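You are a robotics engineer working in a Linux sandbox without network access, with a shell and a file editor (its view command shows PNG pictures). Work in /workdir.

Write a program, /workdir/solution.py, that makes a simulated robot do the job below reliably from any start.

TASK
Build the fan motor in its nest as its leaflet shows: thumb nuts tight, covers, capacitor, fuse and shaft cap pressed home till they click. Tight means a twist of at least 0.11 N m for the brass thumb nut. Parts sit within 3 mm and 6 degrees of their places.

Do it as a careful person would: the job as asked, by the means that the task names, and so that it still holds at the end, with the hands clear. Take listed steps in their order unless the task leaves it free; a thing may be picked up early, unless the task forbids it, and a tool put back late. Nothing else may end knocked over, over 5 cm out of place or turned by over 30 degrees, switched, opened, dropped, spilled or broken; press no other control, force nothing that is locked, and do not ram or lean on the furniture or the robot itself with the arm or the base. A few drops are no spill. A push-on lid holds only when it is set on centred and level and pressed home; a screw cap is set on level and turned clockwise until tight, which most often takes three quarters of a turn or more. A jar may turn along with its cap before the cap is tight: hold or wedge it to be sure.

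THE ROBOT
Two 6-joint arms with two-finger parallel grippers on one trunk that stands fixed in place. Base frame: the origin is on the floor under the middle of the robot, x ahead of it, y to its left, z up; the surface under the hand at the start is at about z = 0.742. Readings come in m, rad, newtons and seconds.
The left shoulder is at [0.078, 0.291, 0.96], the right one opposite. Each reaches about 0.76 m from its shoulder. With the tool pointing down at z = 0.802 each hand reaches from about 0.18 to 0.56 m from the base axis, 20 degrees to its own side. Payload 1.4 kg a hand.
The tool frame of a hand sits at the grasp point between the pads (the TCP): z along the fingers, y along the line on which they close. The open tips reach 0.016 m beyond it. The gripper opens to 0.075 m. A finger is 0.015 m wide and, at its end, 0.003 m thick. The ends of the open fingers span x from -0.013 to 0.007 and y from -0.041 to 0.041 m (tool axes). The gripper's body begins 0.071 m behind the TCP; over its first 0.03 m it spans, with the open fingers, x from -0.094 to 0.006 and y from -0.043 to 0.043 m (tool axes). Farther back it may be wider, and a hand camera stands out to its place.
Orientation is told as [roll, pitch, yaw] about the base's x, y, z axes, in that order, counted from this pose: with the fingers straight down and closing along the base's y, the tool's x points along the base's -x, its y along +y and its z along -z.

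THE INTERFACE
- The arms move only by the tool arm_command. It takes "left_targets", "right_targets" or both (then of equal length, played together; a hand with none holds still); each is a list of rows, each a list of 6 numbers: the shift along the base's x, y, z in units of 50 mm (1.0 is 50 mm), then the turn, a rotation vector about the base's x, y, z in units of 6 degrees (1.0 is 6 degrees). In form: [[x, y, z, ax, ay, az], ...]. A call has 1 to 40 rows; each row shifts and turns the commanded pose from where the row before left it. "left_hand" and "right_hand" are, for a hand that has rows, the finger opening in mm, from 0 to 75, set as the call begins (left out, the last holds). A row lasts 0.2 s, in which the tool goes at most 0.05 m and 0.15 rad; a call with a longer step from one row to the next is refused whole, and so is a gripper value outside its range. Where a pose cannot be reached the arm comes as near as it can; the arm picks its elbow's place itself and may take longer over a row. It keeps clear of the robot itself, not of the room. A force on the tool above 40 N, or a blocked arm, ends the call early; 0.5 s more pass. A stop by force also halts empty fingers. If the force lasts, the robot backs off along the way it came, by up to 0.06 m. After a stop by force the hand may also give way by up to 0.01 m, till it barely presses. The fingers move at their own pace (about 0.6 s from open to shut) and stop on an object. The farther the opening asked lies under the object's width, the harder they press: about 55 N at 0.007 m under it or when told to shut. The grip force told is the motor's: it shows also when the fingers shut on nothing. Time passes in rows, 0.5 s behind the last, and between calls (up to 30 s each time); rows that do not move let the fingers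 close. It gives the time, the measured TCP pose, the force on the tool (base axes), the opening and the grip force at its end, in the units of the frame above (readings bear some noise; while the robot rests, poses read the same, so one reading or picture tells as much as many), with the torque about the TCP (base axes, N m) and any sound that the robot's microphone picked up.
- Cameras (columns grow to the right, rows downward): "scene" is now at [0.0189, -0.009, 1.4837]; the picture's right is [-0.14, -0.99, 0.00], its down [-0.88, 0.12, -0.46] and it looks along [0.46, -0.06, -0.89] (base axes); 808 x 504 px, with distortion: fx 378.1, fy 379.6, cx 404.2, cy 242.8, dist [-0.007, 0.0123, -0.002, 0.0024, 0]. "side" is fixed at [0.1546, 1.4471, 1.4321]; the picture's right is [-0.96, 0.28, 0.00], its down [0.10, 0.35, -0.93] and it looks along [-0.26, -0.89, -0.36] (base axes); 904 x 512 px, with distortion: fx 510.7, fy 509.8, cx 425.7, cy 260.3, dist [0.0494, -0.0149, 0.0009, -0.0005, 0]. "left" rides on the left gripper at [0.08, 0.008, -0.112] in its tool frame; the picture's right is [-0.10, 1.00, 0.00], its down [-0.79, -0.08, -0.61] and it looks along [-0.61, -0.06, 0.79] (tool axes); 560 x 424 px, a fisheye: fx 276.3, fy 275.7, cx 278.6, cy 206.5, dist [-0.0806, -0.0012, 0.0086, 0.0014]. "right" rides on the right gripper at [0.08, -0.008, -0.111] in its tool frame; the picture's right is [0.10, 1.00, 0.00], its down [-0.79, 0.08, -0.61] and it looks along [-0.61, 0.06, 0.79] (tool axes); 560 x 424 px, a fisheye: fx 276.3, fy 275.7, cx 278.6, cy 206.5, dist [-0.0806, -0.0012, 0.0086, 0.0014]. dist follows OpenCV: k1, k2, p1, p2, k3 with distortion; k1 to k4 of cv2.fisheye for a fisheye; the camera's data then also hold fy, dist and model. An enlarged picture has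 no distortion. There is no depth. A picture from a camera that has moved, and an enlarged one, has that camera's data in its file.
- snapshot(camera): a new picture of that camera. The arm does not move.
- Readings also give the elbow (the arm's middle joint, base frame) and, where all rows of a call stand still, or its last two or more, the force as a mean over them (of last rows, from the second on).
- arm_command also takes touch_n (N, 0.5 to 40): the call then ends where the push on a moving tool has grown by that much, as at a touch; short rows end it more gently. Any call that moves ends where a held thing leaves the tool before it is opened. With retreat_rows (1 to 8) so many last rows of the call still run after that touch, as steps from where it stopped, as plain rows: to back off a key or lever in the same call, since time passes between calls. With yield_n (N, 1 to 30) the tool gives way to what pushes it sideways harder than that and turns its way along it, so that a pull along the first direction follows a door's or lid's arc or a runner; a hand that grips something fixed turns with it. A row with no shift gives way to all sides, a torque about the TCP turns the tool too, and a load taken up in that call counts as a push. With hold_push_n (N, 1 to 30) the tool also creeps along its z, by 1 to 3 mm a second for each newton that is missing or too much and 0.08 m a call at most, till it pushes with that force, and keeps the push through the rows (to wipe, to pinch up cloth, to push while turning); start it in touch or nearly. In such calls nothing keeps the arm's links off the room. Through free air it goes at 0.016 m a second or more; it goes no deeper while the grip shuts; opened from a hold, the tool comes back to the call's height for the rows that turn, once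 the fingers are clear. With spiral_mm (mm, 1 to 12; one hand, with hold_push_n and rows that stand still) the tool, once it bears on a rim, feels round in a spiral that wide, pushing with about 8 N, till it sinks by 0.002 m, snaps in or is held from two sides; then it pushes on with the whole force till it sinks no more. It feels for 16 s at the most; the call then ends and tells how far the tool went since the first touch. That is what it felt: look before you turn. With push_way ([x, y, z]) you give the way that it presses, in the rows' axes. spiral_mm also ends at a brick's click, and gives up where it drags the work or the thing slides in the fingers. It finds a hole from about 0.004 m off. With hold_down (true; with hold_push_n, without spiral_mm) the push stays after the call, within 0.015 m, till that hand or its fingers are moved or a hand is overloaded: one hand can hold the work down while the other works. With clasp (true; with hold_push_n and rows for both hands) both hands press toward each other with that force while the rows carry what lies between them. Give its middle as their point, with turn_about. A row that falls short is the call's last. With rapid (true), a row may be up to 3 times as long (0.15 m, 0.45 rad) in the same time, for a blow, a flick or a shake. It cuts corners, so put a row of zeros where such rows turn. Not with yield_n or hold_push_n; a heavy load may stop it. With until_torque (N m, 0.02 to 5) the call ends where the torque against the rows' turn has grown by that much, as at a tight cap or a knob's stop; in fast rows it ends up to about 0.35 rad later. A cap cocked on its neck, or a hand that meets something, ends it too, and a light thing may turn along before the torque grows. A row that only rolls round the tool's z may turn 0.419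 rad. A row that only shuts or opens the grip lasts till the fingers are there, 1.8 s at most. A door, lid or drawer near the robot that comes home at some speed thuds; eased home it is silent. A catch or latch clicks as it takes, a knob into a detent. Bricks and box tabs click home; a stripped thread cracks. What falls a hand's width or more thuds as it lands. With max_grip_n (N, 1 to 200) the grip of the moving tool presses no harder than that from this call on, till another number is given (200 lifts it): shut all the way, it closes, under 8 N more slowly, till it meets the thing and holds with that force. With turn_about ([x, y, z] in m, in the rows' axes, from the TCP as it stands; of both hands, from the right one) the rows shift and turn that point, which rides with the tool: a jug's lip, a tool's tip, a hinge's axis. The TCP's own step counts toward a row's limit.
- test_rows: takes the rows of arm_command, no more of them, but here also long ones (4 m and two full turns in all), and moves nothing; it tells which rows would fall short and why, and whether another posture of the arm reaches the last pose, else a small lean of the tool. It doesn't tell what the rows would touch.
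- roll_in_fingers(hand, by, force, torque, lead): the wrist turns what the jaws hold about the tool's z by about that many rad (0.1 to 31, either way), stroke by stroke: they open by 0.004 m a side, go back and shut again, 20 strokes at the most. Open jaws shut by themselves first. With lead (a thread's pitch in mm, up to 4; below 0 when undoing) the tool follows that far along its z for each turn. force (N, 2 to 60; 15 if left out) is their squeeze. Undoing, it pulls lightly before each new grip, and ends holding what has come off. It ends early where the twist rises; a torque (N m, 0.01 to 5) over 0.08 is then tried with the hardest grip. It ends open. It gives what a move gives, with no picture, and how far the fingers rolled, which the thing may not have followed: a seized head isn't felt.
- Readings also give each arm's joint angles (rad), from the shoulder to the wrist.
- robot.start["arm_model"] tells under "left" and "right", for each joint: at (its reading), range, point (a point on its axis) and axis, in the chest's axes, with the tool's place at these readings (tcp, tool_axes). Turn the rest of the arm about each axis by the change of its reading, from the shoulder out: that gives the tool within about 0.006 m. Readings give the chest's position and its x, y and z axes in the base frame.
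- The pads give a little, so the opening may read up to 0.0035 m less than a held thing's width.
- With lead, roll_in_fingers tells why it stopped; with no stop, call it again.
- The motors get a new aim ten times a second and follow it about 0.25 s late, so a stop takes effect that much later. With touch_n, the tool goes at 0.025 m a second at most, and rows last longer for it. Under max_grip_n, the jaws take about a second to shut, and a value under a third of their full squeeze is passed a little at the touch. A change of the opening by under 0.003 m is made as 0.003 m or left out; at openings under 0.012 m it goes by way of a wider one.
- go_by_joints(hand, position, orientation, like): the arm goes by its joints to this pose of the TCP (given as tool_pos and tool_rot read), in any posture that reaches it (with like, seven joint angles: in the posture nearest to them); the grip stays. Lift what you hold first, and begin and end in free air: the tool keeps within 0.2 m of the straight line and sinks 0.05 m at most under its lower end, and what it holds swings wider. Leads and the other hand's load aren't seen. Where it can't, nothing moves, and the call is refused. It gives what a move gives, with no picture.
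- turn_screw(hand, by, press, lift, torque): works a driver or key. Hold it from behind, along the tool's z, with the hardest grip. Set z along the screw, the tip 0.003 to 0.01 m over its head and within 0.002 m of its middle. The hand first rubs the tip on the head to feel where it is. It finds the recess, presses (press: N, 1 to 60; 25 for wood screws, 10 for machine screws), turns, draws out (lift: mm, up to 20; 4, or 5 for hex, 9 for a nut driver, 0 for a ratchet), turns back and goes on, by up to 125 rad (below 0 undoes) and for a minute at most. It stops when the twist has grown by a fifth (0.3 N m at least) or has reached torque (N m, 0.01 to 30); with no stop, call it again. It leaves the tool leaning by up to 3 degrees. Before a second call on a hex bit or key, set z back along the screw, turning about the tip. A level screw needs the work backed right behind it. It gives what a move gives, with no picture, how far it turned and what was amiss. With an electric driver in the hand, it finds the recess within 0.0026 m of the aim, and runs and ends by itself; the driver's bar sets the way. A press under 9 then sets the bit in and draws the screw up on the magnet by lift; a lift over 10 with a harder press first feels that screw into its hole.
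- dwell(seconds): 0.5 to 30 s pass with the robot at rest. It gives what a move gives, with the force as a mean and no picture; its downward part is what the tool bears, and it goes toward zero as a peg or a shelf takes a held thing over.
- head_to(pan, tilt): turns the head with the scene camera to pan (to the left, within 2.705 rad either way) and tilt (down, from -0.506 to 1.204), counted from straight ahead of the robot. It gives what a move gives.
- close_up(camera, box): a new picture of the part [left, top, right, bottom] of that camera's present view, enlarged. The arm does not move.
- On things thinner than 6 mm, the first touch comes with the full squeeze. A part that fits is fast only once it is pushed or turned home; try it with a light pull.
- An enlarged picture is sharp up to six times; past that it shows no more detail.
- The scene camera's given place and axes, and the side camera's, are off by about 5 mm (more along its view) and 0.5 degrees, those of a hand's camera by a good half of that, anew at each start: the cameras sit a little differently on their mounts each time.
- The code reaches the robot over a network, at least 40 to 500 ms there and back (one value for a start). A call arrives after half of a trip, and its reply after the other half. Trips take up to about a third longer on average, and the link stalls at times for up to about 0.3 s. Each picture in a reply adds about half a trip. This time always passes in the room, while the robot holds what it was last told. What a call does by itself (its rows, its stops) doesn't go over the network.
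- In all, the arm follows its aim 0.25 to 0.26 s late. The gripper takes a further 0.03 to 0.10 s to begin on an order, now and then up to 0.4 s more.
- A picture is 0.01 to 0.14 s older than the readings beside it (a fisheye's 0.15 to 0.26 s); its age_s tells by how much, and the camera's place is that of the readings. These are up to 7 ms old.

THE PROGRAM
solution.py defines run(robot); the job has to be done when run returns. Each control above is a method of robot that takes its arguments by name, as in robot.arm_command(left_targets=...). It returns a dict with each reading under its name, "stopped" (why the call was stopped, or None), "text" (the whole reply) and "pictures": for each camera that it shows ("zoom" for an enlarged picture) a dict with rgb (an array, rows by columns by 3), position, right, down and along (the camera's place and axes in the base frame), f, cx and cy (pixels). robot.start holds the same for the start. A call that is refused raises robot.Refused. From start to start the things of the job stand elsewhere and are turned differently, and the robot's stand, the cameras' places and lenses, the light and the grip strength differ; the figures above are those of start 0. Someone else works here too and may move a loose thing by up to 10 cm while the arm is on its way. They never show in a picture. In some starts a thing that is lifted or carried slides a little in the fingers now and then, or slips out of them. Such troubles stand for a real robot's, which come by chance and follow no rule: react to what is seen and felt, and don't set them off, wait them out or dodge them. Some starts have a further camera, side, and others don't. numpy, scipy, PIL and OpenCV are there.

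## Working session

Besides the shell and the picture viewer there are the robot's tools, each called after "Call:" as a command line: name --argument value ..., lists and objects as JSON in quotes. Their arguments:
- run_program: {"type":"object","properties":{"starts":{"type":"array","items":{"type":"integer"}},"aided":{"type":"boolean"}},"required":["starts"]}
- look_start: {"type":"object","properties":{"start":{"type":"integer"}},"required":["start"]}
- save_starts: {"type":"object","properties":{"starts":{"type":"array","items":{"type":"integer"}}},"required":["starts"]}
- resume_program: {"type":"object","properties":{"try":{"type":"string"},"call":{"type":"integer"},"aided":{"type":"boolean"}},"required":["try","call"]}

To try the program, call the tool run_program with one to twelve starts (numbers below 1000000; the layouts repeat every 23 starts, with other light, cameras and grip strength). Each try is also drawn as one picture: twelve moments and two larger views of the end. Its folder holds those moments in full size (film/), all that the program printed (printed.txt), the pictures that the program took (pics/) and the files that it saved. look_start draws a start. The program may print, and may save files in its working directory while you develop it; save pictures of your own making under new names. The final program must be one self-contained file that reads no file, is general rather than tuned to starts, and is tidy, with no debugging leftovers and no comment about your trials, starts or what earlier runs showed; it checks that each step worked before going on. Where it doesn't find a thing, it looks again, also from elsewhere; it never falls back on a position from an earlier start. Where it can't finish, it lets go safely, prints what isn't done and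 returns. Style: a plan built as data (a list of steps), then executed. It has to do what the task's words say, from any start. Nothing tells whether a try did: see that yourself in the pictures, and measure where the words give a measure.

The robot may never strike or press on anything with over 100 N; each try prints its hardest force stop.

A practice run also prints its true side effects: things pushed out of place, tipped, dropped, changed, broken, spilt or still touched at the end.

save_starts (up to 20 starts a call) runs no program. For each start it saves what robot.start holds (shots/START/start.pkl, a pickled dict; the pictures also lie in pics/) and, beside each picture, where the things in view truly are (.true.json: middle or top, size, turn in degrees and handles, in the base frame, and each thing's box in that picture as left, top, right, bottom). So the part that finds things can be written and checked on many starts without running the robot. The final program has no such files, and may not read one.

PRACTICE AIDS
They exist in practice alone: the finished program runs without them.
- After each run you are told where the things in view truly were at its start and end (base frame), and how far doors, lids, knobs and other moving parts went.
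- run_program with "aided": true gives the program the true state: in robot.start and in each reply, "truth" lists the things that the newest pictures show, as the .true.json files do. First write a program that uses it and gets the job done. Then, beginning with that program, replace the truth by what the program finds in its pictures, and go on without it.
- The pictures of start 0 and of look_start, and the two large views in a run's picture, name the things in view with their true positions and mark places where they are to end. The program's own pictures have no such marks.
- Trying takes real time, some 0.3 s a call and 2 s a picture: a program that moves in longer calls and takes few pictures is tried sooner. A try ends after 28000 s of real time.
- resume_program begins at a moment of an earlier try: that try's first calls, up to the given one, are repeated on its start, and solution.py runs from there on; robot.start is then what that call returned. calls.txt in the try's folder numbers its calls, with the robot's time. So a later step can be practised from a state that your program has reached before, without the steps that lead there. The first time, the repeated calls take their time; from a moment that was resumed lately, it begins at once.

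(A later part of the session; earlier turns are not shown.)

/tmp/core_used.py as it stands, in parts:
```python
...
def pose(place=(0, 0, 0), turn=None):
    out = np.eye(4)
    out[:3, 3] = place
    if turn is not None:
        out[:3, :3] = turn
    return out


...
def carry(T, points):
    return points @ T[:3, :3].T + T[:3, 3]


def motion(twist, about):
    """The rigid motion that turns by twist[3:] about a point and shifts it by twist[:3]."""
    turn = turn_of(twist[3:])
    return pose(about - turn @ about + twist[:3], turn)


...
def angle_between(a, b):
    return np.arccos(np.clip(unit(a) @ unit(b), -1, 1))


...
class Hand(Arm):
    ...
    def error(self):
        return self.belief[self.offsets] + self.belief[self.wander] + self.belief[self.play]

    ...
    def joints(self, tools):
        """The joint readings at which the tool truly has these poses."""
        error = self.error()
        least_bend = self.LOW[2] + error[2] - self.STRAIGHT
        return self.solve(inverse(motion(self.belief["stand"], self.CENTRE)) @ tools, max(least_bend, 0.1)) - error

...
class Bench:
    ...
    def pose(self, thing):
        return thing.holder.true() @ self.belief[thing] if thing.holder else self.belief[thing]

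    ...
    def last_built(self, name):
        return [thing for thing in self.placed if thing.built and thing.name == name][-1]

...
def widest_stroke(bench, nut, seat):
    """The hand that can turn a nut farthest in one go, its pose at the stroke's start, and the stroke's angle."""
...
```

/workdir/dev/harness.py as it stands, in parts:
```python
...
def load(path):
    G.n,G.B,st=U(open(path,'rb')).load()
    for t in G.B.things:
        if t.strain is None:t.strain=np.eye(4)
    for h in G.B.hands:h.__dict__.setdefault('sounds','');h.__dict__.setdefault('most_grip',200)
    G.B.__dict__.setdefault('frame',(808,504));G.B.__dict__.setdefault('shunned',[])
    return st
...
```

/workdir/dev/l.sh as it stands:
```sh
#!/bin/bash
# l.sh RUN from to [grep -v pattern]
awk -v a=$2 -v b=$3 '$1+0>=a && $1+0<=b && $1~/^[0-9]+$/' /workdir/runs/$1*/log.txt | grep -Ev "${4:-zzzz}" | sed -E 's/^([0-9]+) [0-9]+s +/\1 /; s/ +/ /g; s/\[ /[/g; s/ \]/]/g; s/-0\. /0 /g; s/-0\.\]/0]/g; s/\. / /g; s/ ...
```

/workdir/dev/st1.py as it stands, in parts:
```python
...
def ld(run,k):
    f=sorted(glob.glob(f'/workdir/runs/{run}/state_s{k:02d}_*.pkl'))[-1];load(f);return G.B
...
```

```bash
cd /workdir && cat src/30_vision.py; sed -n '/def allows/,/^$/p' src/35_survey.py
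```

```text
# ---------------------------------------------------------------- fitting solids to a picture

def camera_of(picture):
    axes = np.array([picture["right"], picture["down"], picture["along"]]).T
    return pose(picture["position"], Rotation.from_matrix(axes).as_matrix())


def in_sight(eye, points, bodies):
    """Which points no body hides from the eye."""
    seen = np.ones(len(points), bool)
    for solids, T in bodies:
        back = inverse(T)
        start, local = carry(back, eye), carry(back, points)
        for solid in solids:
            seen[seen] = ~solid.hides(start, local[seen], 0.9 * MM)
    return seen


class View:
    """An enlarged picture, the pose of its camera, and the doubt where the table is in it. Bodies are pairs of solids and a pose."""

    TONES = np.array([[0.33, 0.34, 0.33], [0.9, -0.9, 0.0], [0.35, 0.35, -0.7]], np.float32)
    RIM = 48

    def __init__(self, picture, camera, doubt=spread(0, 0)):
        self.rgb, self.f = picture["rgb"], picture["f"]
        self.centre = np.array([picture["cx"], picture["cy"]])
        self.size = np.array(self.rgb.shape[1::-1])
        self.camera, self.doubt = camera, doubt
        exposure = np.float32(np.clip(95 / (np.median(self.rgb[::4, ::4].mean(-1)) + 1), 0.9, 2))
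        self.tones = cv2.GaussianBlur(self.rgb * exposure, (0, 0), 1.0) @ self.TONES.T
        self.responses = {}

    @property
    def eye(self):
        return self.camera[:3, 3]

    def depth(self, points):
        return (points - self.eye) @ self.camera[:3, 2]

    def project(self, points):
        local = (points - self.eye) @ self.camera[:3, :3]
        return self.centre + self.f * local[..., :2] / np.maximum(local[..., 2:], 1e-3)

    def holds(self, pixels, margin=0):
        return ((pixels > margin) & (pixels < self.size - 1 - margin)).all(-1)

    def onto_level(self, pixels, z):
        rays = np.concatenate([(pixels - self.centre) / self.f, np.ones_like(pixels[..., :1])], -1)
        rays = rays @ self.camera[:3, :3].T
        return self.eye + rays * (z - self.eye[2]) / rays[..., 2:]

    @staticmethod
    def sample(image, pixels):
        grid = pixels.astype(np.float32).reshape(len(pixels), -1, 2)
        out = cv2.remap(image, grid, None, cv2.INTER_LINEAR, borderMode=cv2.BORDER_REPLICATE)
        return out.reshape(pixels.shape[:-1] + image.shape[2:])

    def visible(self, points, bodies):
        seen = self.holds(self.project(points), 4)
        seen[seen] = in_sight(self.eye, points[seen], bodies)
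        return seen

    def silhouette(self, bodies):
        mask = np.zeros(self.rgb.shape[:2], np.uint8)
        for solids, T in bodies:
            for solid in solids:
                corners = carry(T, solid.corners)
                corners = corners[self.depth(corners) > 0.01]
                if len(corners) > 2:
                    cv2.fillConvexPoly(mask, cv2.convexHull(self.project(corners).round().astype(np.int32)), 1)
        return mask

    def marked(self, kind, T, others):
        """How well the picture bears out the kind's marks, if it has this pose."""
        score = 0.0
        for mark in kind.marks:
            pairs = carry(T, mark.pairs * MM)
            weight = min(1, 2.5 * T[:3, :3] @ mark.normal @ unit(self.eye - pairs[0].mean(0)) - 0.5)
            seen = weight > 0 and self.visible(pairs[0], others)
            if np.mean(seen) > 0.5:
                a, b = self.sample(self.tones, self.project(pairs[:, seen]))[..., 0]
                contrast = np.percentile(np.abs(a - b) / (np.maximum(a, b) + 20), 85)
                score += weight * mark.sign * np.log(np.clip(contrast / mark.level, 0.3, 4))
        return score

    def right_way_round(self, kind, T, others, lead=0.0):
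        """Of the ways in which a marked thing could rest within the same outline, the one that its marks show, and by what lead."""
        ways = 4 if kind.square else 2
        turned = [kind.turned_over(T, 2 * np.pi * k / ways) for k in range(ways)]
        fits = [self.fit([(kind.solids, one)], others, carry(T, kind.middle), spread(2, 2), 4 * MM) for one in turned]
        scores = np.array([self.marked(kind, fit.motion @ one, others) + 5 * fit.support for fit, one in zip(fits, turned)])
        scores[0] += lead
        return turned[scores.argmax()] if scores.argmax() else T, np.ptp(np.sort(scores)[-2:])

    def edges(self, bodies, others=(), gap=7):
        """Points and tangents of the visible edges of the bodies, some `gap` pixels apart."""
        points, tangents = [np.zeros((0, 3))], [np.zeros((0, 3))]
        for solids, T in bodies:
            eye = carry(inverse(T), self.eye)
            for solid in solids:
                step = gap * max(np.linalg.norm(solid.middle - eye), 0.05) / self.f
                p, t = solid.edges(eye, min(step, max(4 * MM, solid.radius / 4)))
                points.append(carry(T, p))
                tangents.append(t @ T[:3, :3].T)
        points, tangents = np.vstack(points), np.vstack(tangents)
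        seen = self.visible(points, [*bodies, *others])
        return points[seen], tangents[seen]

    def normals(self, points, tangents):
        pixels = self.project(points)
        along = unit(self.project(points + 1e-4 * tangents) - pixels)
        return pixels, along @ np.array([[0, 1], [-1, 0]])

    def crossings(self, pixels, normals, reach):
        """Offsets and weights of the picture's edges along each normal."""
        steps = np.arange(-reach - 2, reach + 3)
        along = normals @ np.array([[0, -1], [1, 0]])
        grid = (pixels[:, None, None] + steps[None, :, None, None] * normals[:, None, None]
                + np.array([-2.5, 0, 2.5])[None, None, :, None] * along[:, None, None])
        strip = self.sample(self.tones, grid)
        profile = strip.mean(2)
        slope = np.linalg.norm(profile[:, 2:] - profile[:, :-2], axis=-1) / 2
        sideways = np.linalg.norm(strip[:, 2:-2, 2] - strip[:, 2:-2, 0], axis=-1) / 5
        left, mid, right = slope[:, :-2], slope[:, 1:-1], slope[:, 2:]
        peak = (mid > left) & (mid >= right)
        offsets = steps[2:-2] + np.where(peak, (right - left) / np.maximum(2 * (2 * mid - left - right), 1e-6), 0)
        weights = peak * mid ** 2 / (mid ** 2 + 3.0 ** 2 + (3 * sideways) ** 2) * (mid / (mid + 6)) ** 0.5
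        return offsets, weights

    def slopes(self, shrink):
        """The products xx, xy and yy of the picture's slopes, after shrinking it by a whole factor."""
        w, h = self.size // shrink
        products = np.zeros((3, h, w), np.float32)
        for k in range(3):
            tone = cv2.resize(self.tones[:h * shrink, :w * shrink, k], (w, h), interpolation=cv2.INTER_AREA)
            dx, dy = (cv2.Sobel(tone, cv2.CV_32F, order, 1 - order, scale=1 / 8) for order in (1, 0))
            for product, a, b in zip(products, (dx, dx, dy), (dx, dy, dy)):
                product += a * b
        return products

    def response(self, shrink):
        """Edge strength in eight directions on the shrunk picture."""
        if shrink not in self.responses:
            xx, xy, yy = self.slopes(shrink)
            ways = spin(2, np.arange(8) * np.pi / 8)[:, :2, 0].tolist()
            maps = (((a * a * xx + 2 * a * b * xy + b * b * yy) / (xx + yy + 16)) ** 3 for a, b in ways)
            self.responses[shrink] = [np.pad(np.int8(np.rint(127 * (m - 0.7 * cv2.blur(m, (9, 9))))), self.RIM) for m in maps]
        return self.responses[shrink]

    def shifts(self, bodies, others, about, prior, reach, count=3):
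        """The best few twists, pure shifts within reach, that lay the edges on the picture's; with scores."""
        points, tangents = self.edges(bodies, others, 8)
        if len(points) < 8:
            return [(0.0, np.zeros(6))]
        scale = np.median(self.depth(points)) / self.f
        shrink = int(np.clip(round(reach / scale / 16), 1, 5))
        r = min(int(reach / scale / shrink) + 1, self.RIM - 1)
        pixels, normals = self.normals(points, tangents)
        maps = self.response(shrink)
        bins = np.round(heading(normals.T) / (np.pi / 8)).astype(int) % 8
        score = np.zeros((2 * r + 1, 2 * r + 1), np.float32)
        for (u, v), b in zip(((pixels + 0.5) / shrink).astype(int) + self.RIM - r, bins):
            score += maps[b][v:v + 2 * r + 1, u:u + 2 * r + 1]
        rows, cols = np.nonzero(score == cv2.dilate(score, np.ones((5, 5))))
        order = np.argsort(-score[rows, cols])[:count]
        ray = (about - self.eye) / self.depth(about)
        across = self.camera[:3, :2] - np.outer(self.camera[:3, 2], ray @ self.camera[:3, :2])
        blend = prior[:3, :3] @ across @ np.linalg.inv(across.T @ prior[:3, :3] @ across) * scale * shrink
        return [(score[v, u] / len(points) ** 0.7, np.r_[blend @ [u - r, v - r], 0, 0, 0])
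                for v, u in zip(rows[order], cols[order]) if score[v, u] >= min(0.6 * score.max(), score.max())]

    def settle(self, bodies, others, about, prior, twist, widths):
        """Draws the bodies' edges onto the picture's, from a twist, with ever narrower windows."""
        information = np.linalg.inv(prior)
        for width in widths:
            start = motion(twist, about)
            points, tangents = self.edges([(s, start @ T) for s, T in bodies], others)
            if len(points) < 8:
                return Fit(np.eye(4), about, np.zeros((6, 6)), 0.0, 0)
            pixels, normals = self.normals(points, tangents)
            offsets, weights = self.crossings(pixels, normals, int(3 * width) + 2)
            local = (points - self.eye) @ self.camera[:3, :3]
            pull = np.c_[normals, -(normals * local[:, :2]).sum(1) / local[:, 2]] * self.f / local[:, 2:]
            pull = pull @ self.camera[:3, :3].T
            rates = np.c_[pull, np.cross(points - about - twist[:3], pull)]
            step = np.zeros(6)
            for _ in range(5):
                match = weights * np.exp(-0.5 * ((offsets - (rates @ step)[:, None]) / width) ** 2)
                total = match.sum(1)
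                trust = total / (total + 0.15) * min(1, 60 / len(points)) ** 0.5 / max(width, 1) ** 2
                aim = (match * offsets).sum(1) / np.maximum(total, 1e-9)
                gain = rates.T @ (rates * trust[:, None])
                step = np.linalg.solve(gain + information, rates.T @ (trust * aim) - information @ twist)
            twist = twist_of(motion(step, about + twist[:3]) @ start, about)
        return Fit(motion(twist, about), about, gain, float(np.minimum(total / 0.5, 1).mean()), len(points))

    def fit(self, bodies, others, about, prior, search=0.0):
        """The rigid motion, with covariance `prior` about a point, that fits the bodies to the picture."""
        starts = [np.zeros(6)]
        if search:
            ray, scored = unit(about - self.eye), []
            for way in (np.r_[ray, 0, 0, 0], np.r_[0, 0, 0, ray]):
                step = 1.3 * prior @ way / np.sqrt(way @ prior @ way)
                starts += [step, -step]
            for start in starts:
                tried = [(solids, motion(start, about) @ T) for solids, T in bodies]
                scored += [(score, start + shift)
                           for score, shift in self.shifts(tried, others, about + start[:3], prior, search, 2)]
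            starts = [start for _, start in sorted(scored, key=lambda one: -one[0])[:3]]
        fits = [self.settle(bodies, others, about, prior, start, (6, 4, 2.5, 1.6, 1.1)) for start in starts]
        return max(fits, key=lambda fit: fit.support * fit.count ** 0.3)

    def resting_fits(self, kind, pixel, others, attitudes, reach):
        """The support and the pose of some good fits of a kind on the table near a pixel, at any turn."""
        fits = []
        for attitude in attitudes:
            place = self.onto_level(pixel, carry(kind.resting((0, 0), 0, attitude), kind.bulk.middle)[2])
            level = attitude in (LYING, ON_EDGE)
            prior = self.doubt + (spread((10, 10, 2), 9) if level and kind.height > 0.1 else spread((10, 10, 0.3), (0.2, 0.2, 8)))
            period = 2 * np.pi / (max(kind.turns, 1) if not level else 1 if len(kind.solids) > 1 else 2)
            step, tries = np.clip(0.005 / kind.radius, 5 * DEG, 15 * DEG), []
            for yaw in np.arange(0, period, step) if level or kind.turns else [0.0]:
                T = kind.resting(place, yaw, attitude)
                score, twist = self.shifts([(kind.solids, T)], others, place, prior, reach, 1)[0]
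                tries.append((score, moved(T, twist[:3])))
            for _, T in sorted(tries, key=lambda one: -one[0])[:3]:
                fit = self.fit([(kind.solids, T)], others, carry(T, kind.bulk.middle), prior)
                fits.append((fit.support, fit.motion @ T))
        return fits


@dataclass
class Fit:
    motion: np.ndarray
    about: np.ndarray
    gain: np.ndarray
    support: float
    count: int

    def allows(self, kind, T, others):
        """Whether a thing may still have a pose: it is seen there, or the place is hidden."""
        if self.view.visible(carry(T, kind.skin), others).mean() < 0.5:
            return True
        fit = self.view.fit([(kind.solids, T)], others, carry(T, kind.middle), spread((3, 3, 0.3), (0.2, 0.2, 3)), 6 * MM)
        return fit.support ** 2 * self.plausible(kind, fit.motion @ T, others) > 0.25
```

```bash
cd /workdir && bash dev/l.sh 040_start150 1026 1050 "see nest" | cut -c1-135; echo; bash dev/l.sh 040_start160 1009 1030 "see nest" | cut -c1-135; grep "see nut" runs/040_start160/log.txt | awk '$1>1009' | cut -c1-140
```

```text
1026 see nut ok sup 0.83 n198 d [0.8 0.9 -1.6] [-0.3 0 0] at [-31.8 32 91.3] tilt [-0.2 0.2] yaw 45.0
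1026 ==== STEP 22 screw the thumb nut tight
1027 r travel.park 28 tcp [108 -525.3 1000.4] F [-0.6 1.4 -1.7] w23.6 g0 
1029 l travel.settle 45 tcp [551.4 -26.8 872.3] F [-0.6 -0.5 0.4] w26.5 g0 
1031 see nut ok sup 0.81 n147 d [-1 0.1 -1] [-0.1 -0.3 0] at [-31.9 31.5 91.8] tilt [-0.2 -0.1] yaw 44.5
1032 l screw_down.settle 20 tcp [549.3 -23.9 849.1] F [0.4 -0.2 -0.2] w26.5 g0 
1033 l ready.settle 16 tcp [549.7 -23.3 844] F [-0.8 -0.6 0] w26.5 g0 
1034 l ready.settle 16 tcp [550.2 -24.2 845.7] F [0 -0.5 -0.1] w26.5 g0 
1035 l turn_nut.stroke 17 tcp [568.6 -8.3 846.7] F [2.1 -2.5 -0.2] w16.8 g59 Tz0.05
1036 l stroke.settle 28 tcp [544.5 -25.3 843.6] F [0.9 -0.6 0.2] w25.8 g0 Tz0.05
1037 l ready.settle 17 tcp [550.1 -23.1 845.9] F [0 -1.1 0] w25.8 g0 
1038 l ready.settle 16 tcp [550.4 -23.2 845.1] F [-0.3 0.2 -0.6] w25.8 g0 
1039 l turn_nut.stroke 17 tcp [568.6 -9.7 846.7] F [2.4 -3.5 -0.5] w16.5 g59 Tz0.07
1040 l stroke.settle 28 tcp [546.2 -24 845.6] F [-0.4 1.4 0.8] w26.5 g0 Tz-0.03
1041 l ready.settle 17 tcp [549.9 -23.3 846.5] F [0.3 -0.2 -0.2] w26.5 g0 
1042 l ready.settle 16 tcp [550.6 -23.3 846.4] F [-0.2 0 0.2] w26.5 g0 
1043 l turn_nut.stroke 17 tcp [567.2 -12.1 848.4] F [3.6 -3.1 0.1] w16.7 g59 Tz0.04
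1044 l stroke.settle 28 tcp [546.5 -25.2 846.9] F [-0.4 -0.3 -0.6] w26.7 g0 Tz0.01
1045 l ready.settle 17 tcp [549.4 -22.9 842.8] F [-0.3 0.1 0.7] w26.7 g0 
1046 l ready.settle 16 tcp [549.1 -23.6 845.4] F [0.7 -0.2 0.1] w26.7 g0 
1047 l ready.settle 16 tcp [550.1 -23.6 845.9] F [1.1 -2 -0.4] w26.7 g0 
1048 l turn_nut.stroke 17 tcp [568.5 -10.1 847.4] F [1.1 -3.2 -0.9] w16.7 g59 Tz0.06
1049 l stroke.settle 28 tcp [547 -24.8 848.4] F [-0.2 0.7 -0.1] w26.5 g0 Tz-0.04
1050 l ready.settle 17 tcp [549.4 -22.3 842.7] F [0.7 1.3 0.3] w26.5 g0 

1009 see nut ok sup 0.69 n212 d [0.6 1 -0.6] [-0.2 0.1 0] at [31.2 -31.1 91.8] tilt [0 0.2] yaw 75.0
1009 ==== STEP 26 screw the thumb nut tight
1010 r travel.settle 31 tcp [550.7 -120.9 872] F [1.6 -0.7 -0.1] w26.9 g0 
1012 see nut ok sup 0.79 n214 d [-0.7 1.2 4.6] [-0.2 -0.3 0] at [30.7 -31.5 91.5] tilt [-0.3 -0.1] yaw 44.9
1013 r screw_down.settle 19 tcp [554.4 -120 863] F [0.8 -1 3] w26.9 g0 
1014 r ready.glide 9 tcp [552.3 -121 862.8] F [-0.7 -0.7 0.7] w26.9 g0 
1015 r ready.settle 18 tcp [550.1 -121.7 851.4] F [-1.2 -0.3 0.2] w26.9 g0 
1016 r turn_nut.stroke 15 tcp [541.5 -111.4 851.2] F [-2.5 -1.8 0] w16.7 g52 Tz0.05
1017 r stroke.settle 26 tcp [551 -120.3 845.3] F [-2.8 -0.3 -0.3] w26.5 g0 Tz-0.01
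1018 r turn_nut.stroke 15 tcp [541 -111 846] F [0.8 -0.6 -3.6] w16.7 g52 Tz0.05
1019 r stroke.settle 26 tcp [552.1 -120.4 848.8] F [-2.9 0.6 -0.1] w26.5 g0 Tz-0.01
1020 r turn_nut.stroke 15 tcp [542.8 -111.7 849.7] F [1 0.3 -4.3] w16.7 g52 Tz0.05
1021 r stroke.settle 26 tcp [556.7 -117.3 862.6] F [-0.1 -0.7 2.3] w25.8 g0 Tz0.02
1022 r ready.settle 18 tcp [556.9 -118 861.5] F [-1.2 -0.1 4.8] w25.8 g1 
1023 r ready.glide 9 tcp [551.2 -122 860.5] F [-1.3 0.7 -0.1] w25.8 g0 
1024 r ready.settle 17 tcp [551.3 -124.8 839.3] F [0.2 0.2 0] w25.8 g0 
1025 r ready.settle 17 tcp [550.6 -121.9 844.6] F [1.7 0.3 0.5] w25.8 g0 
1026 r ready.settle 16 tcp [552.3 -120.2 852.6] F [0.1 -0.4 -0.2] w25.8 g0 
1027 r ready.settle 16 tcp [553.2 -120.6 852] F [1.4 0.2 -0.1] w25.8 g0 
1028 r ready.settle 16 tcp [550.7 -121.3 846.3] F [-1.6 -0.2 -0.7] w25.8 g0 
1029 r measure.stroke 1 tcp [551.1 -121.2 846.5] F [-1.8 -0.3 -0.3] w25.8 g0 Tz0.00
1030 r measure.stroke 1 tcp [550.8 -121.5 844.9] F [1.5 1.2 0.1] w25.8 g0 Tz0.03
1012 2703s    see nut ok sup 0.79 n214 d [-0.7  1.2  4.6] [-0.2 -0.3  0. ] at [ 30.7 -31.5  91.5] tilt [-0.3 -0.1] yaw 44.9
1047 2802s    see nut ok sup 0.76 n216 d [-0.6  1.3  0.6] [-0.2 -0.4  0. ] at [ 31.  -31.5  90.7] tilt [-0.3 -0.1] yaw 44.9
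1079 2886s    see nut ok sup 0.80 n215 d [-0.4  1.4  3.1] [-0.2 -0.3  0. ] at [ 30.9 -31.3  90.1] tilt [-0.3 -0.1] yaw 44.9
1122 3024s    see nut ok sup 0.77 n216 d [-0.3  1.5  1.4] [-0.1 -0.3  0. ] at [ 31.  -31.3  88.5] tilt [-0.2 -0.1] yaw 44.9
1146 3074s    see nut ok sup 0.78 n204 d [-0.4  1.4 -1.8] [-0.1 -0.3  0. ] at [ 31.2 -31.5  88.5] tilt [-0.3 -0.1] yaw 44.9
1173 3135s    see nut ok sup 0.79 n216 d [-0.5  1.4 -4.9] [-0.  -0.3  0. ] at [ 31.3 -31.6  88.5] tilt [-0.2 -0.2] yaw 44.9
1205 3239s    see nut ok sup 0.79 n216 d [-0.9  1.7 -2.2] [-0.2 -0.4  0. ] at [ 30.9 -31.8  88.2] tilt [-0.4 -0.2] yaw 44.9
1236 3330s    see nut ok sup 0.77 n224 d [-0.5  1.5 -5.4] [ 0.  -0.3  0. ] at [ 31.2 -31.6  87.9] tilt [-0.2 -0.2] yaw 44.9
1276 3434s    see nut ok sup 0.76 n216 d [-0.6  1.5 -3. ] [-0.1 -0.3  0. ] at [ 31.1 -31.7  87.4] tilt [-0.2 -0.2] yaw 44.9
1312 3530s    see nut ok sup 0.78 n213 d [-0.5  1.2 -6.3] [-0.  -0.3  0. ] at [ 31.3 -31.8  87.1] tilt [-0.2 -0.2] yaw 44.9
1381 3715s    see nut ok sup 0.74 n194 d [-0.7  1.2 -0.3] [-0.  -0.4  0. ] at [ 30.9 -31.7  86.8] tilt [-0.3 -0.3] yaw 44.9
```

```bash
cd /workdir && grep -E "see nut|TWIST" runs/040_start150/log.txt | awk '$1>1026 && $1<1300' | cut -c1-140 | sed -E 's/ +/ /g'; bash dev/l.sh 040_start150 1118 1150 "see nest" | cut -c1-135; cat > /tmp/t2.py <<'E'
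import sys;sys.path.insert(0,'/workdir/dev')
from st1 import *
for run,k in(('040_start150',22),('040_start160',26),('040_start160',20),('040_start159',26),('040_start140',20),('040_start150',20)):
    B=ld(run,k);nut=B.last_built('nut');N=B.pose(B.nest);seat=carry(N,np.array(PLAN[k].seat)*MM)
    h,start,sweep=widest_stroke(B,nut,seat)
    print(run,k,'seat',seat*1e3,h.side,'sweep %.0f'%(sweep/DEG),'lean %.0f'%(angle_between(start[:3,2],-UP)/DEG),'start',start[:3,3]*1e3,'elbow',[round(float(h.joints(motion(np.r_[0,0,0,-UP*a],seat)@start)[2]+h.error()[2]),2) for a in np.linspace(0,sweep,5)],'err',round(h.error()[2],2))
E
python /tmp/t2.py
```

```text
1031 2416s see nut ok sup 0.81 n147 d [-1. 0.1 -1. ] [-0.1 -0.3 0. ] at [-31.9 31.5 91.8] tilt [-0.2 -0.1] yaw 44.5
1061 2551s TWIST 0.000 sweep 120 lean 64 asked 8.3 turns
1064 2556s see nut ok sup 0.74 n146 d [-0.5 0.5 1. ] [-0.4 -0.5 0. ] at [-31.9 31.7 90.7] tilt [-0.6 -0.1] yaw 44.5
1087 2654s TWIST 0.000 sweep 120 lean 64 asked 6.9 turns
1090 2659s see nut ok sup 0.72 n146 d [-0.5 0.6 0.6] [-0.9 0.9 0. ] at [-32.1 31.7 90.4] tilt [0.1 1.2] yaw 44.5
1128 2825s TWIST 0.000 sweep 120 lean 64 asked 6.5 turns
1131 2830s see nut ok sup 0.77 n145 d [-0.3 0.5 2.7] [-0.3 -0.5 0. ] at [-31.9 31.7 89.5] tilt [-0.5 -0.1] yaw 44.5
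1147 2899s TWIST 0.000 sweep 120 lean 64 asked 5.3 turns
1150 2904s see nut ok sup 0.85 n145 d [-0.7 0.4 2.4] [-0.1 -0.2 0. ] at [-32. 31.7 89.1] tilt [-0.2 0. ] yaw 44.5
1181 3023s TWIST 0.000 sweep 120 lean 64 asked 4.9 turns
1184 3028s see nut ok sup 0.74 n146 d [-0.8 0.5 -3.9] [ 0.2 -1.3 0. ] at [-32.1 31.7 89. ] tilt [-0.8 -1. ] yaw 44.5
1202 3092s TWIST 0.000 sweep 120 lean 64 asked 4.7 turns
1205 3096s see nut ok sup 0.77 n140 d [-0.5 0.6 -4.1] [ 0. -0.7 0. ] at [-32.1 31.7 88.8] tilt [-0.4 -0.5] yaw 44.5
1224 3164s TWIST 0.000 sweep 120 lean 64 asked 4.5 turns
1227 3169s see nut ok sup 0.81 n145 d [-0.8 0.5 1.3] [-0.2 -0. 0. ] at [-32.1 31.7 88.1] tilt [-0.1 0.1] yaw 44.5
1243 3238s TWIST 0.000 sweep 120 lean 64 asked 3.6 turns
1253 3264s see nut ok sup 0.74 n140 d [-0.2 0.7 -1.8] [-0.2 -0.4 0. ] at [-32.1 31.8 88.1] tilt [-0.4 -0.1] yaw 44.5
1268 3330s TWIST 0.000 sweep 120 lean 64 asked 3.6 turns
1271 3335s see nut ok sup 0.69 n141 d [-0. 0.8 1.1] [-0. -1.2 0. ] at [-32. 31.9 87.9] tilt [-0.9 -0.8] yaw 44.5
1284 3392s TWIST 0.000 sweep 120 lean 64 asked 3.4 turns
1287 3397s see nut ok sup 0.80 n210 d [1.2 1.1 1. ] [-0.3 -0.1 -0. ] at [-31.9 32.1 87.8] tilt [-0.3 0.1] yaw 44.5
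1118 l ready.settle 16 tcp [548.6 -23.1 845.1] F [0 1.2 -0.2] w26.5 g0 
1119 l ready.settle 16 tcp [550.1 -22.1 847] F [0.5 -0.6 -0.1] w26.5 g0 
1120 l ready.settle 16 tcp [549 -23.1 846] F [0.7 -1.5 -1.1] w26.5 g0 
1121 l ready.settle 16 tcp [549.1 -22.6 845.1] F [0.5 1 -1.2] w26.5 g0 
1122 l ready.settle 16 tcp [549.7 -22.3 843.9] F [0.5 -0.8 -0.6] w26.5 g0 
1123 l ready.settle 16 tcp [549.5 -22.6 846.1] F [-0.3 -0.4 -0.6] w26.5 g0 
1124 l ready.settle 16 tcp [548.8 -23.2 844.3] F [-0.1 -0.2 0.4] w26.5 g0 
1125 l ready.settle 16 tcp [549 -22.9 845.8] F [0.4 -0.8 -0.4] w26.5 g0 
1126 l ready.settle 16 tcp [549.6 -22.9 844.7] F [0.8 -1 0] w26.5 g0 
1127 l ready.settle 16 tcp [549.3 -22.2 842.8] F [0.9 -0.7 0.7] w26.5 g0 
1128 l ready.settle 17 tcp [549.8 -22.8 847.2] F [0.1 -0.3 0] w26.5 g0 
1128 TWIST 0.000 sweep 120 lean 64 asked 6.5 turns
1129 l screw_down.settle 20 tcp [548.8 -21.1 867.3] F [0.2 -1.8 -0.1] w26.5 g0 
1131 see nut ok sup 0.77 n145 d [-0.3 0.5 2.7] [-0.3 -0.5 0] at [-31.9 31.7 89.5] tilt [-0.5 -0.1] yaw 44.5
1132 l screw_down.settle 19 tcp [548.8 -22.8 850.7] F [-1 1.2 -0.3] w26.5 g0 
1133 l ready.settle 17 tcp [549.8 -24.8 845.6] F [0.7 -1.2 -0.9] w26.5 g0 
1134 l turn_nut.stroke 17 tcp [568.7 -7.3 848] F [1.2 -3.6 0] w16.7 g59 Tz0.08
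1135 l stroke.settle 28 tcp [548.4 -22.5 844.5] F [1.5 -1.2 0] w26.5 g1 Tz0.02
1136 l ready.settle 16 tcp [548.1 -23.6 844.6] F [-0.4 0 0.3] w26.5 g0 
1137 l ready.settle 16 tcp [548.3 -23.4 842.5] F [0.5 -0.1 -0.2] w26.5 g0 
1138 l ready.settle 17 tcp [548.7 -21.9 845.1] F [-0.1 0.4 -1] w26.5 g0 
1139 l ready.settle 16 tcp [549.7 -21.8 844.2] F [0 -1.3 0.1] w26.5 g0 
1140 l ready.settle 16 tcp [548.6 -22.4 846.1] F [-0.4 -0.7 0.2] w26.5 g0 
1141 l ready.settle 16 tcp [548.7 -22.8 844.6] F [0.3 -0.8 0] w26.5 g0 
1142 l ready.settle 16 tcp [548.8 -22.7 846.6] F [0.7 -0.9 1.2] w26.5 g0 
1143 l ready.settle 16 tcp [549.4 -22.1 844.4] F [-0.3 0 0.1] w26.5 g0 
1144 l ready.settle 16 tcp [548.7 -22 842.9] F [-0.6 0 -1.2] w26.5 g1 
1145 l ready.settle 17 tcp [549.5 -22.2 847.5] F [0.2 0.3 0.4] w26.5 g0 
1146 l ready.settle 16 tcp [549.9 -22.5 845.9] F [-0.2 0.1 -0.4] w26.5 g0 
1147 l ready.settle 16 tcp [549.1 -22.9 844.7] F [0.3 -0.9 0] w26.5 g0 
1147 TWIST 0.000 sweep 120 lean 64 asked 5.3 turns
1148 l screw_down.settle 21 tcp [549.1 -21.5 866.2] F [1.3 0.1 -0.7] w26.5 g0 
1150 see nut ok sup 0.85 n145 d [-0.7 0.4 2.4] [-0.1 -0.2 0] at [-32 31.7 89.1] tilt [-0.2 0] yaw 44.5
040_start150 22 seat [562.1 -22.2 828.8] left sweep 120 lean 64 start [552.7 -26.3 845.7] elbow [-0.37, 0.18, 0.31, 0.12, -0.59] err -0.06
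040_start160 26 seat [ 550.  -112.9  828.8] right sweep 105 lean 44 start [ 550.3 -121.5  848.8] elbow [-0.52, -0.02, 0.21, 0.24, 0.09] err 0.01
040_start160 20 seat [594.4 -68.2 828.8] right sweep 22 lean 28 start [588.7 -69.5 850. ] elbow [-0.7, -0.72, -0.76, -0.81, -0.88] err 0.01
040_start159 26 seat [514.9 135.2 828.8] left sweep 94 lean 8 start [512.8 136.4 849.5] elbow [-0.73, -0.72, -0.69, -0.66, -0.62] err 0.02
040_start140 20 seat [566.  -27.1 828.8] left sweep 19 lean 60 start [561.9 -17.8 846.4] elbow [-0.12, -0.19, -0.28, -0.38, -0.51] err 0.01
040_start150 20 seat [607.1 -66.4 828.8] left sweep 22 lean 64 start [603.1 -56.8 845.7] elbow [-0.29, -0.39, -0.52, -0.7, -1.01] err -0.06
```

```bash
cd /workdir && cat > /tmp/t2.py <<'E'
import sys;sys.path.insert(0,'/workdir/dev')
from st1 import *
np.set_printoptions(precision=3)
for run,k in(('040_start150',22),('040_start160',26)):
    B=ld(run,k);nut=B.last_built('nut');N=B.pose(B.nest);seat=carry(N,np.array(PLAN[k].seat)*MM)
    h,start,sweep=widest_stroke(B,nut,seat)
    for a in np.linspace(0,sweep,5):print(h.joints(motion(np.r_[0,0,0,-UP*a],seat)@start))
    print('err',h.error(),'trim',h.trim)
    B=ld(run,k+1);print('trim after',[x.trim for x in B.hands])
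E
python /tmp/t2.py; python - <<'E'
import pickle,numpy as np,sys
sys.path.insert(0,'/workdir/dev')
import json,glob
print(json.load(open(glob.glob('/workdir/runs/040_start150/pics/1131*json')[0])).keys())
E
```

```text
[-0.841  0.924 -0.303  0.231  1.021 -0.859]
[-0.75   0.694  0.244 -0.516  0.556 -0.271]
[-0.594  0.643  0.371 -0.676 -0.047  0.058]
[-0.446  0.718  0.183 -0.436 -0.637  0.408]
[-0.371  1.026 -0.525  0.506 -1.052  1.099]
err [ 0.049  0.05  -0.063  0.13  -0.011 -0.03 ] trim [-0.01  -0.003 -0.016 -0.002  0.016 -0.014]
trim after [array([ 0.011,  0.001, -0.016, -0.01 , -0.004,  0.016]), array([-0.001, -0.005, -0.011, -0.003,  0.   ,  0.004])]
[ 0.213  0.936 -0.526  0.959  0.722 -1.352]
[ 0.248  0.679 -0.027  0.339  0.549 -0.755]
[ 0.324  0.568  0.199  0.026  0.227 -0.284]
[ 0.422  0.551  0.233 -0.02  -0.155  0.124]
[ 0.51   0.625  0.081  0.192 -0.509  0.56 ]
err [-0.037  0.003  0.007  0.04   0.036  0.006] trim [ 0.004 -0.009  0.012  0.01  -0.012  0.002]
trim after [array([-0.003,  0.002, -0.007, -0.001, -0.001, -0.003]), array([-0.012,  0.004,  0.016, -0.016, -0.006, -0.009])]
dict_keys(['position', 'right', 'down', 'along', 'f', 'cx', 'cy', 'age_s'])
```

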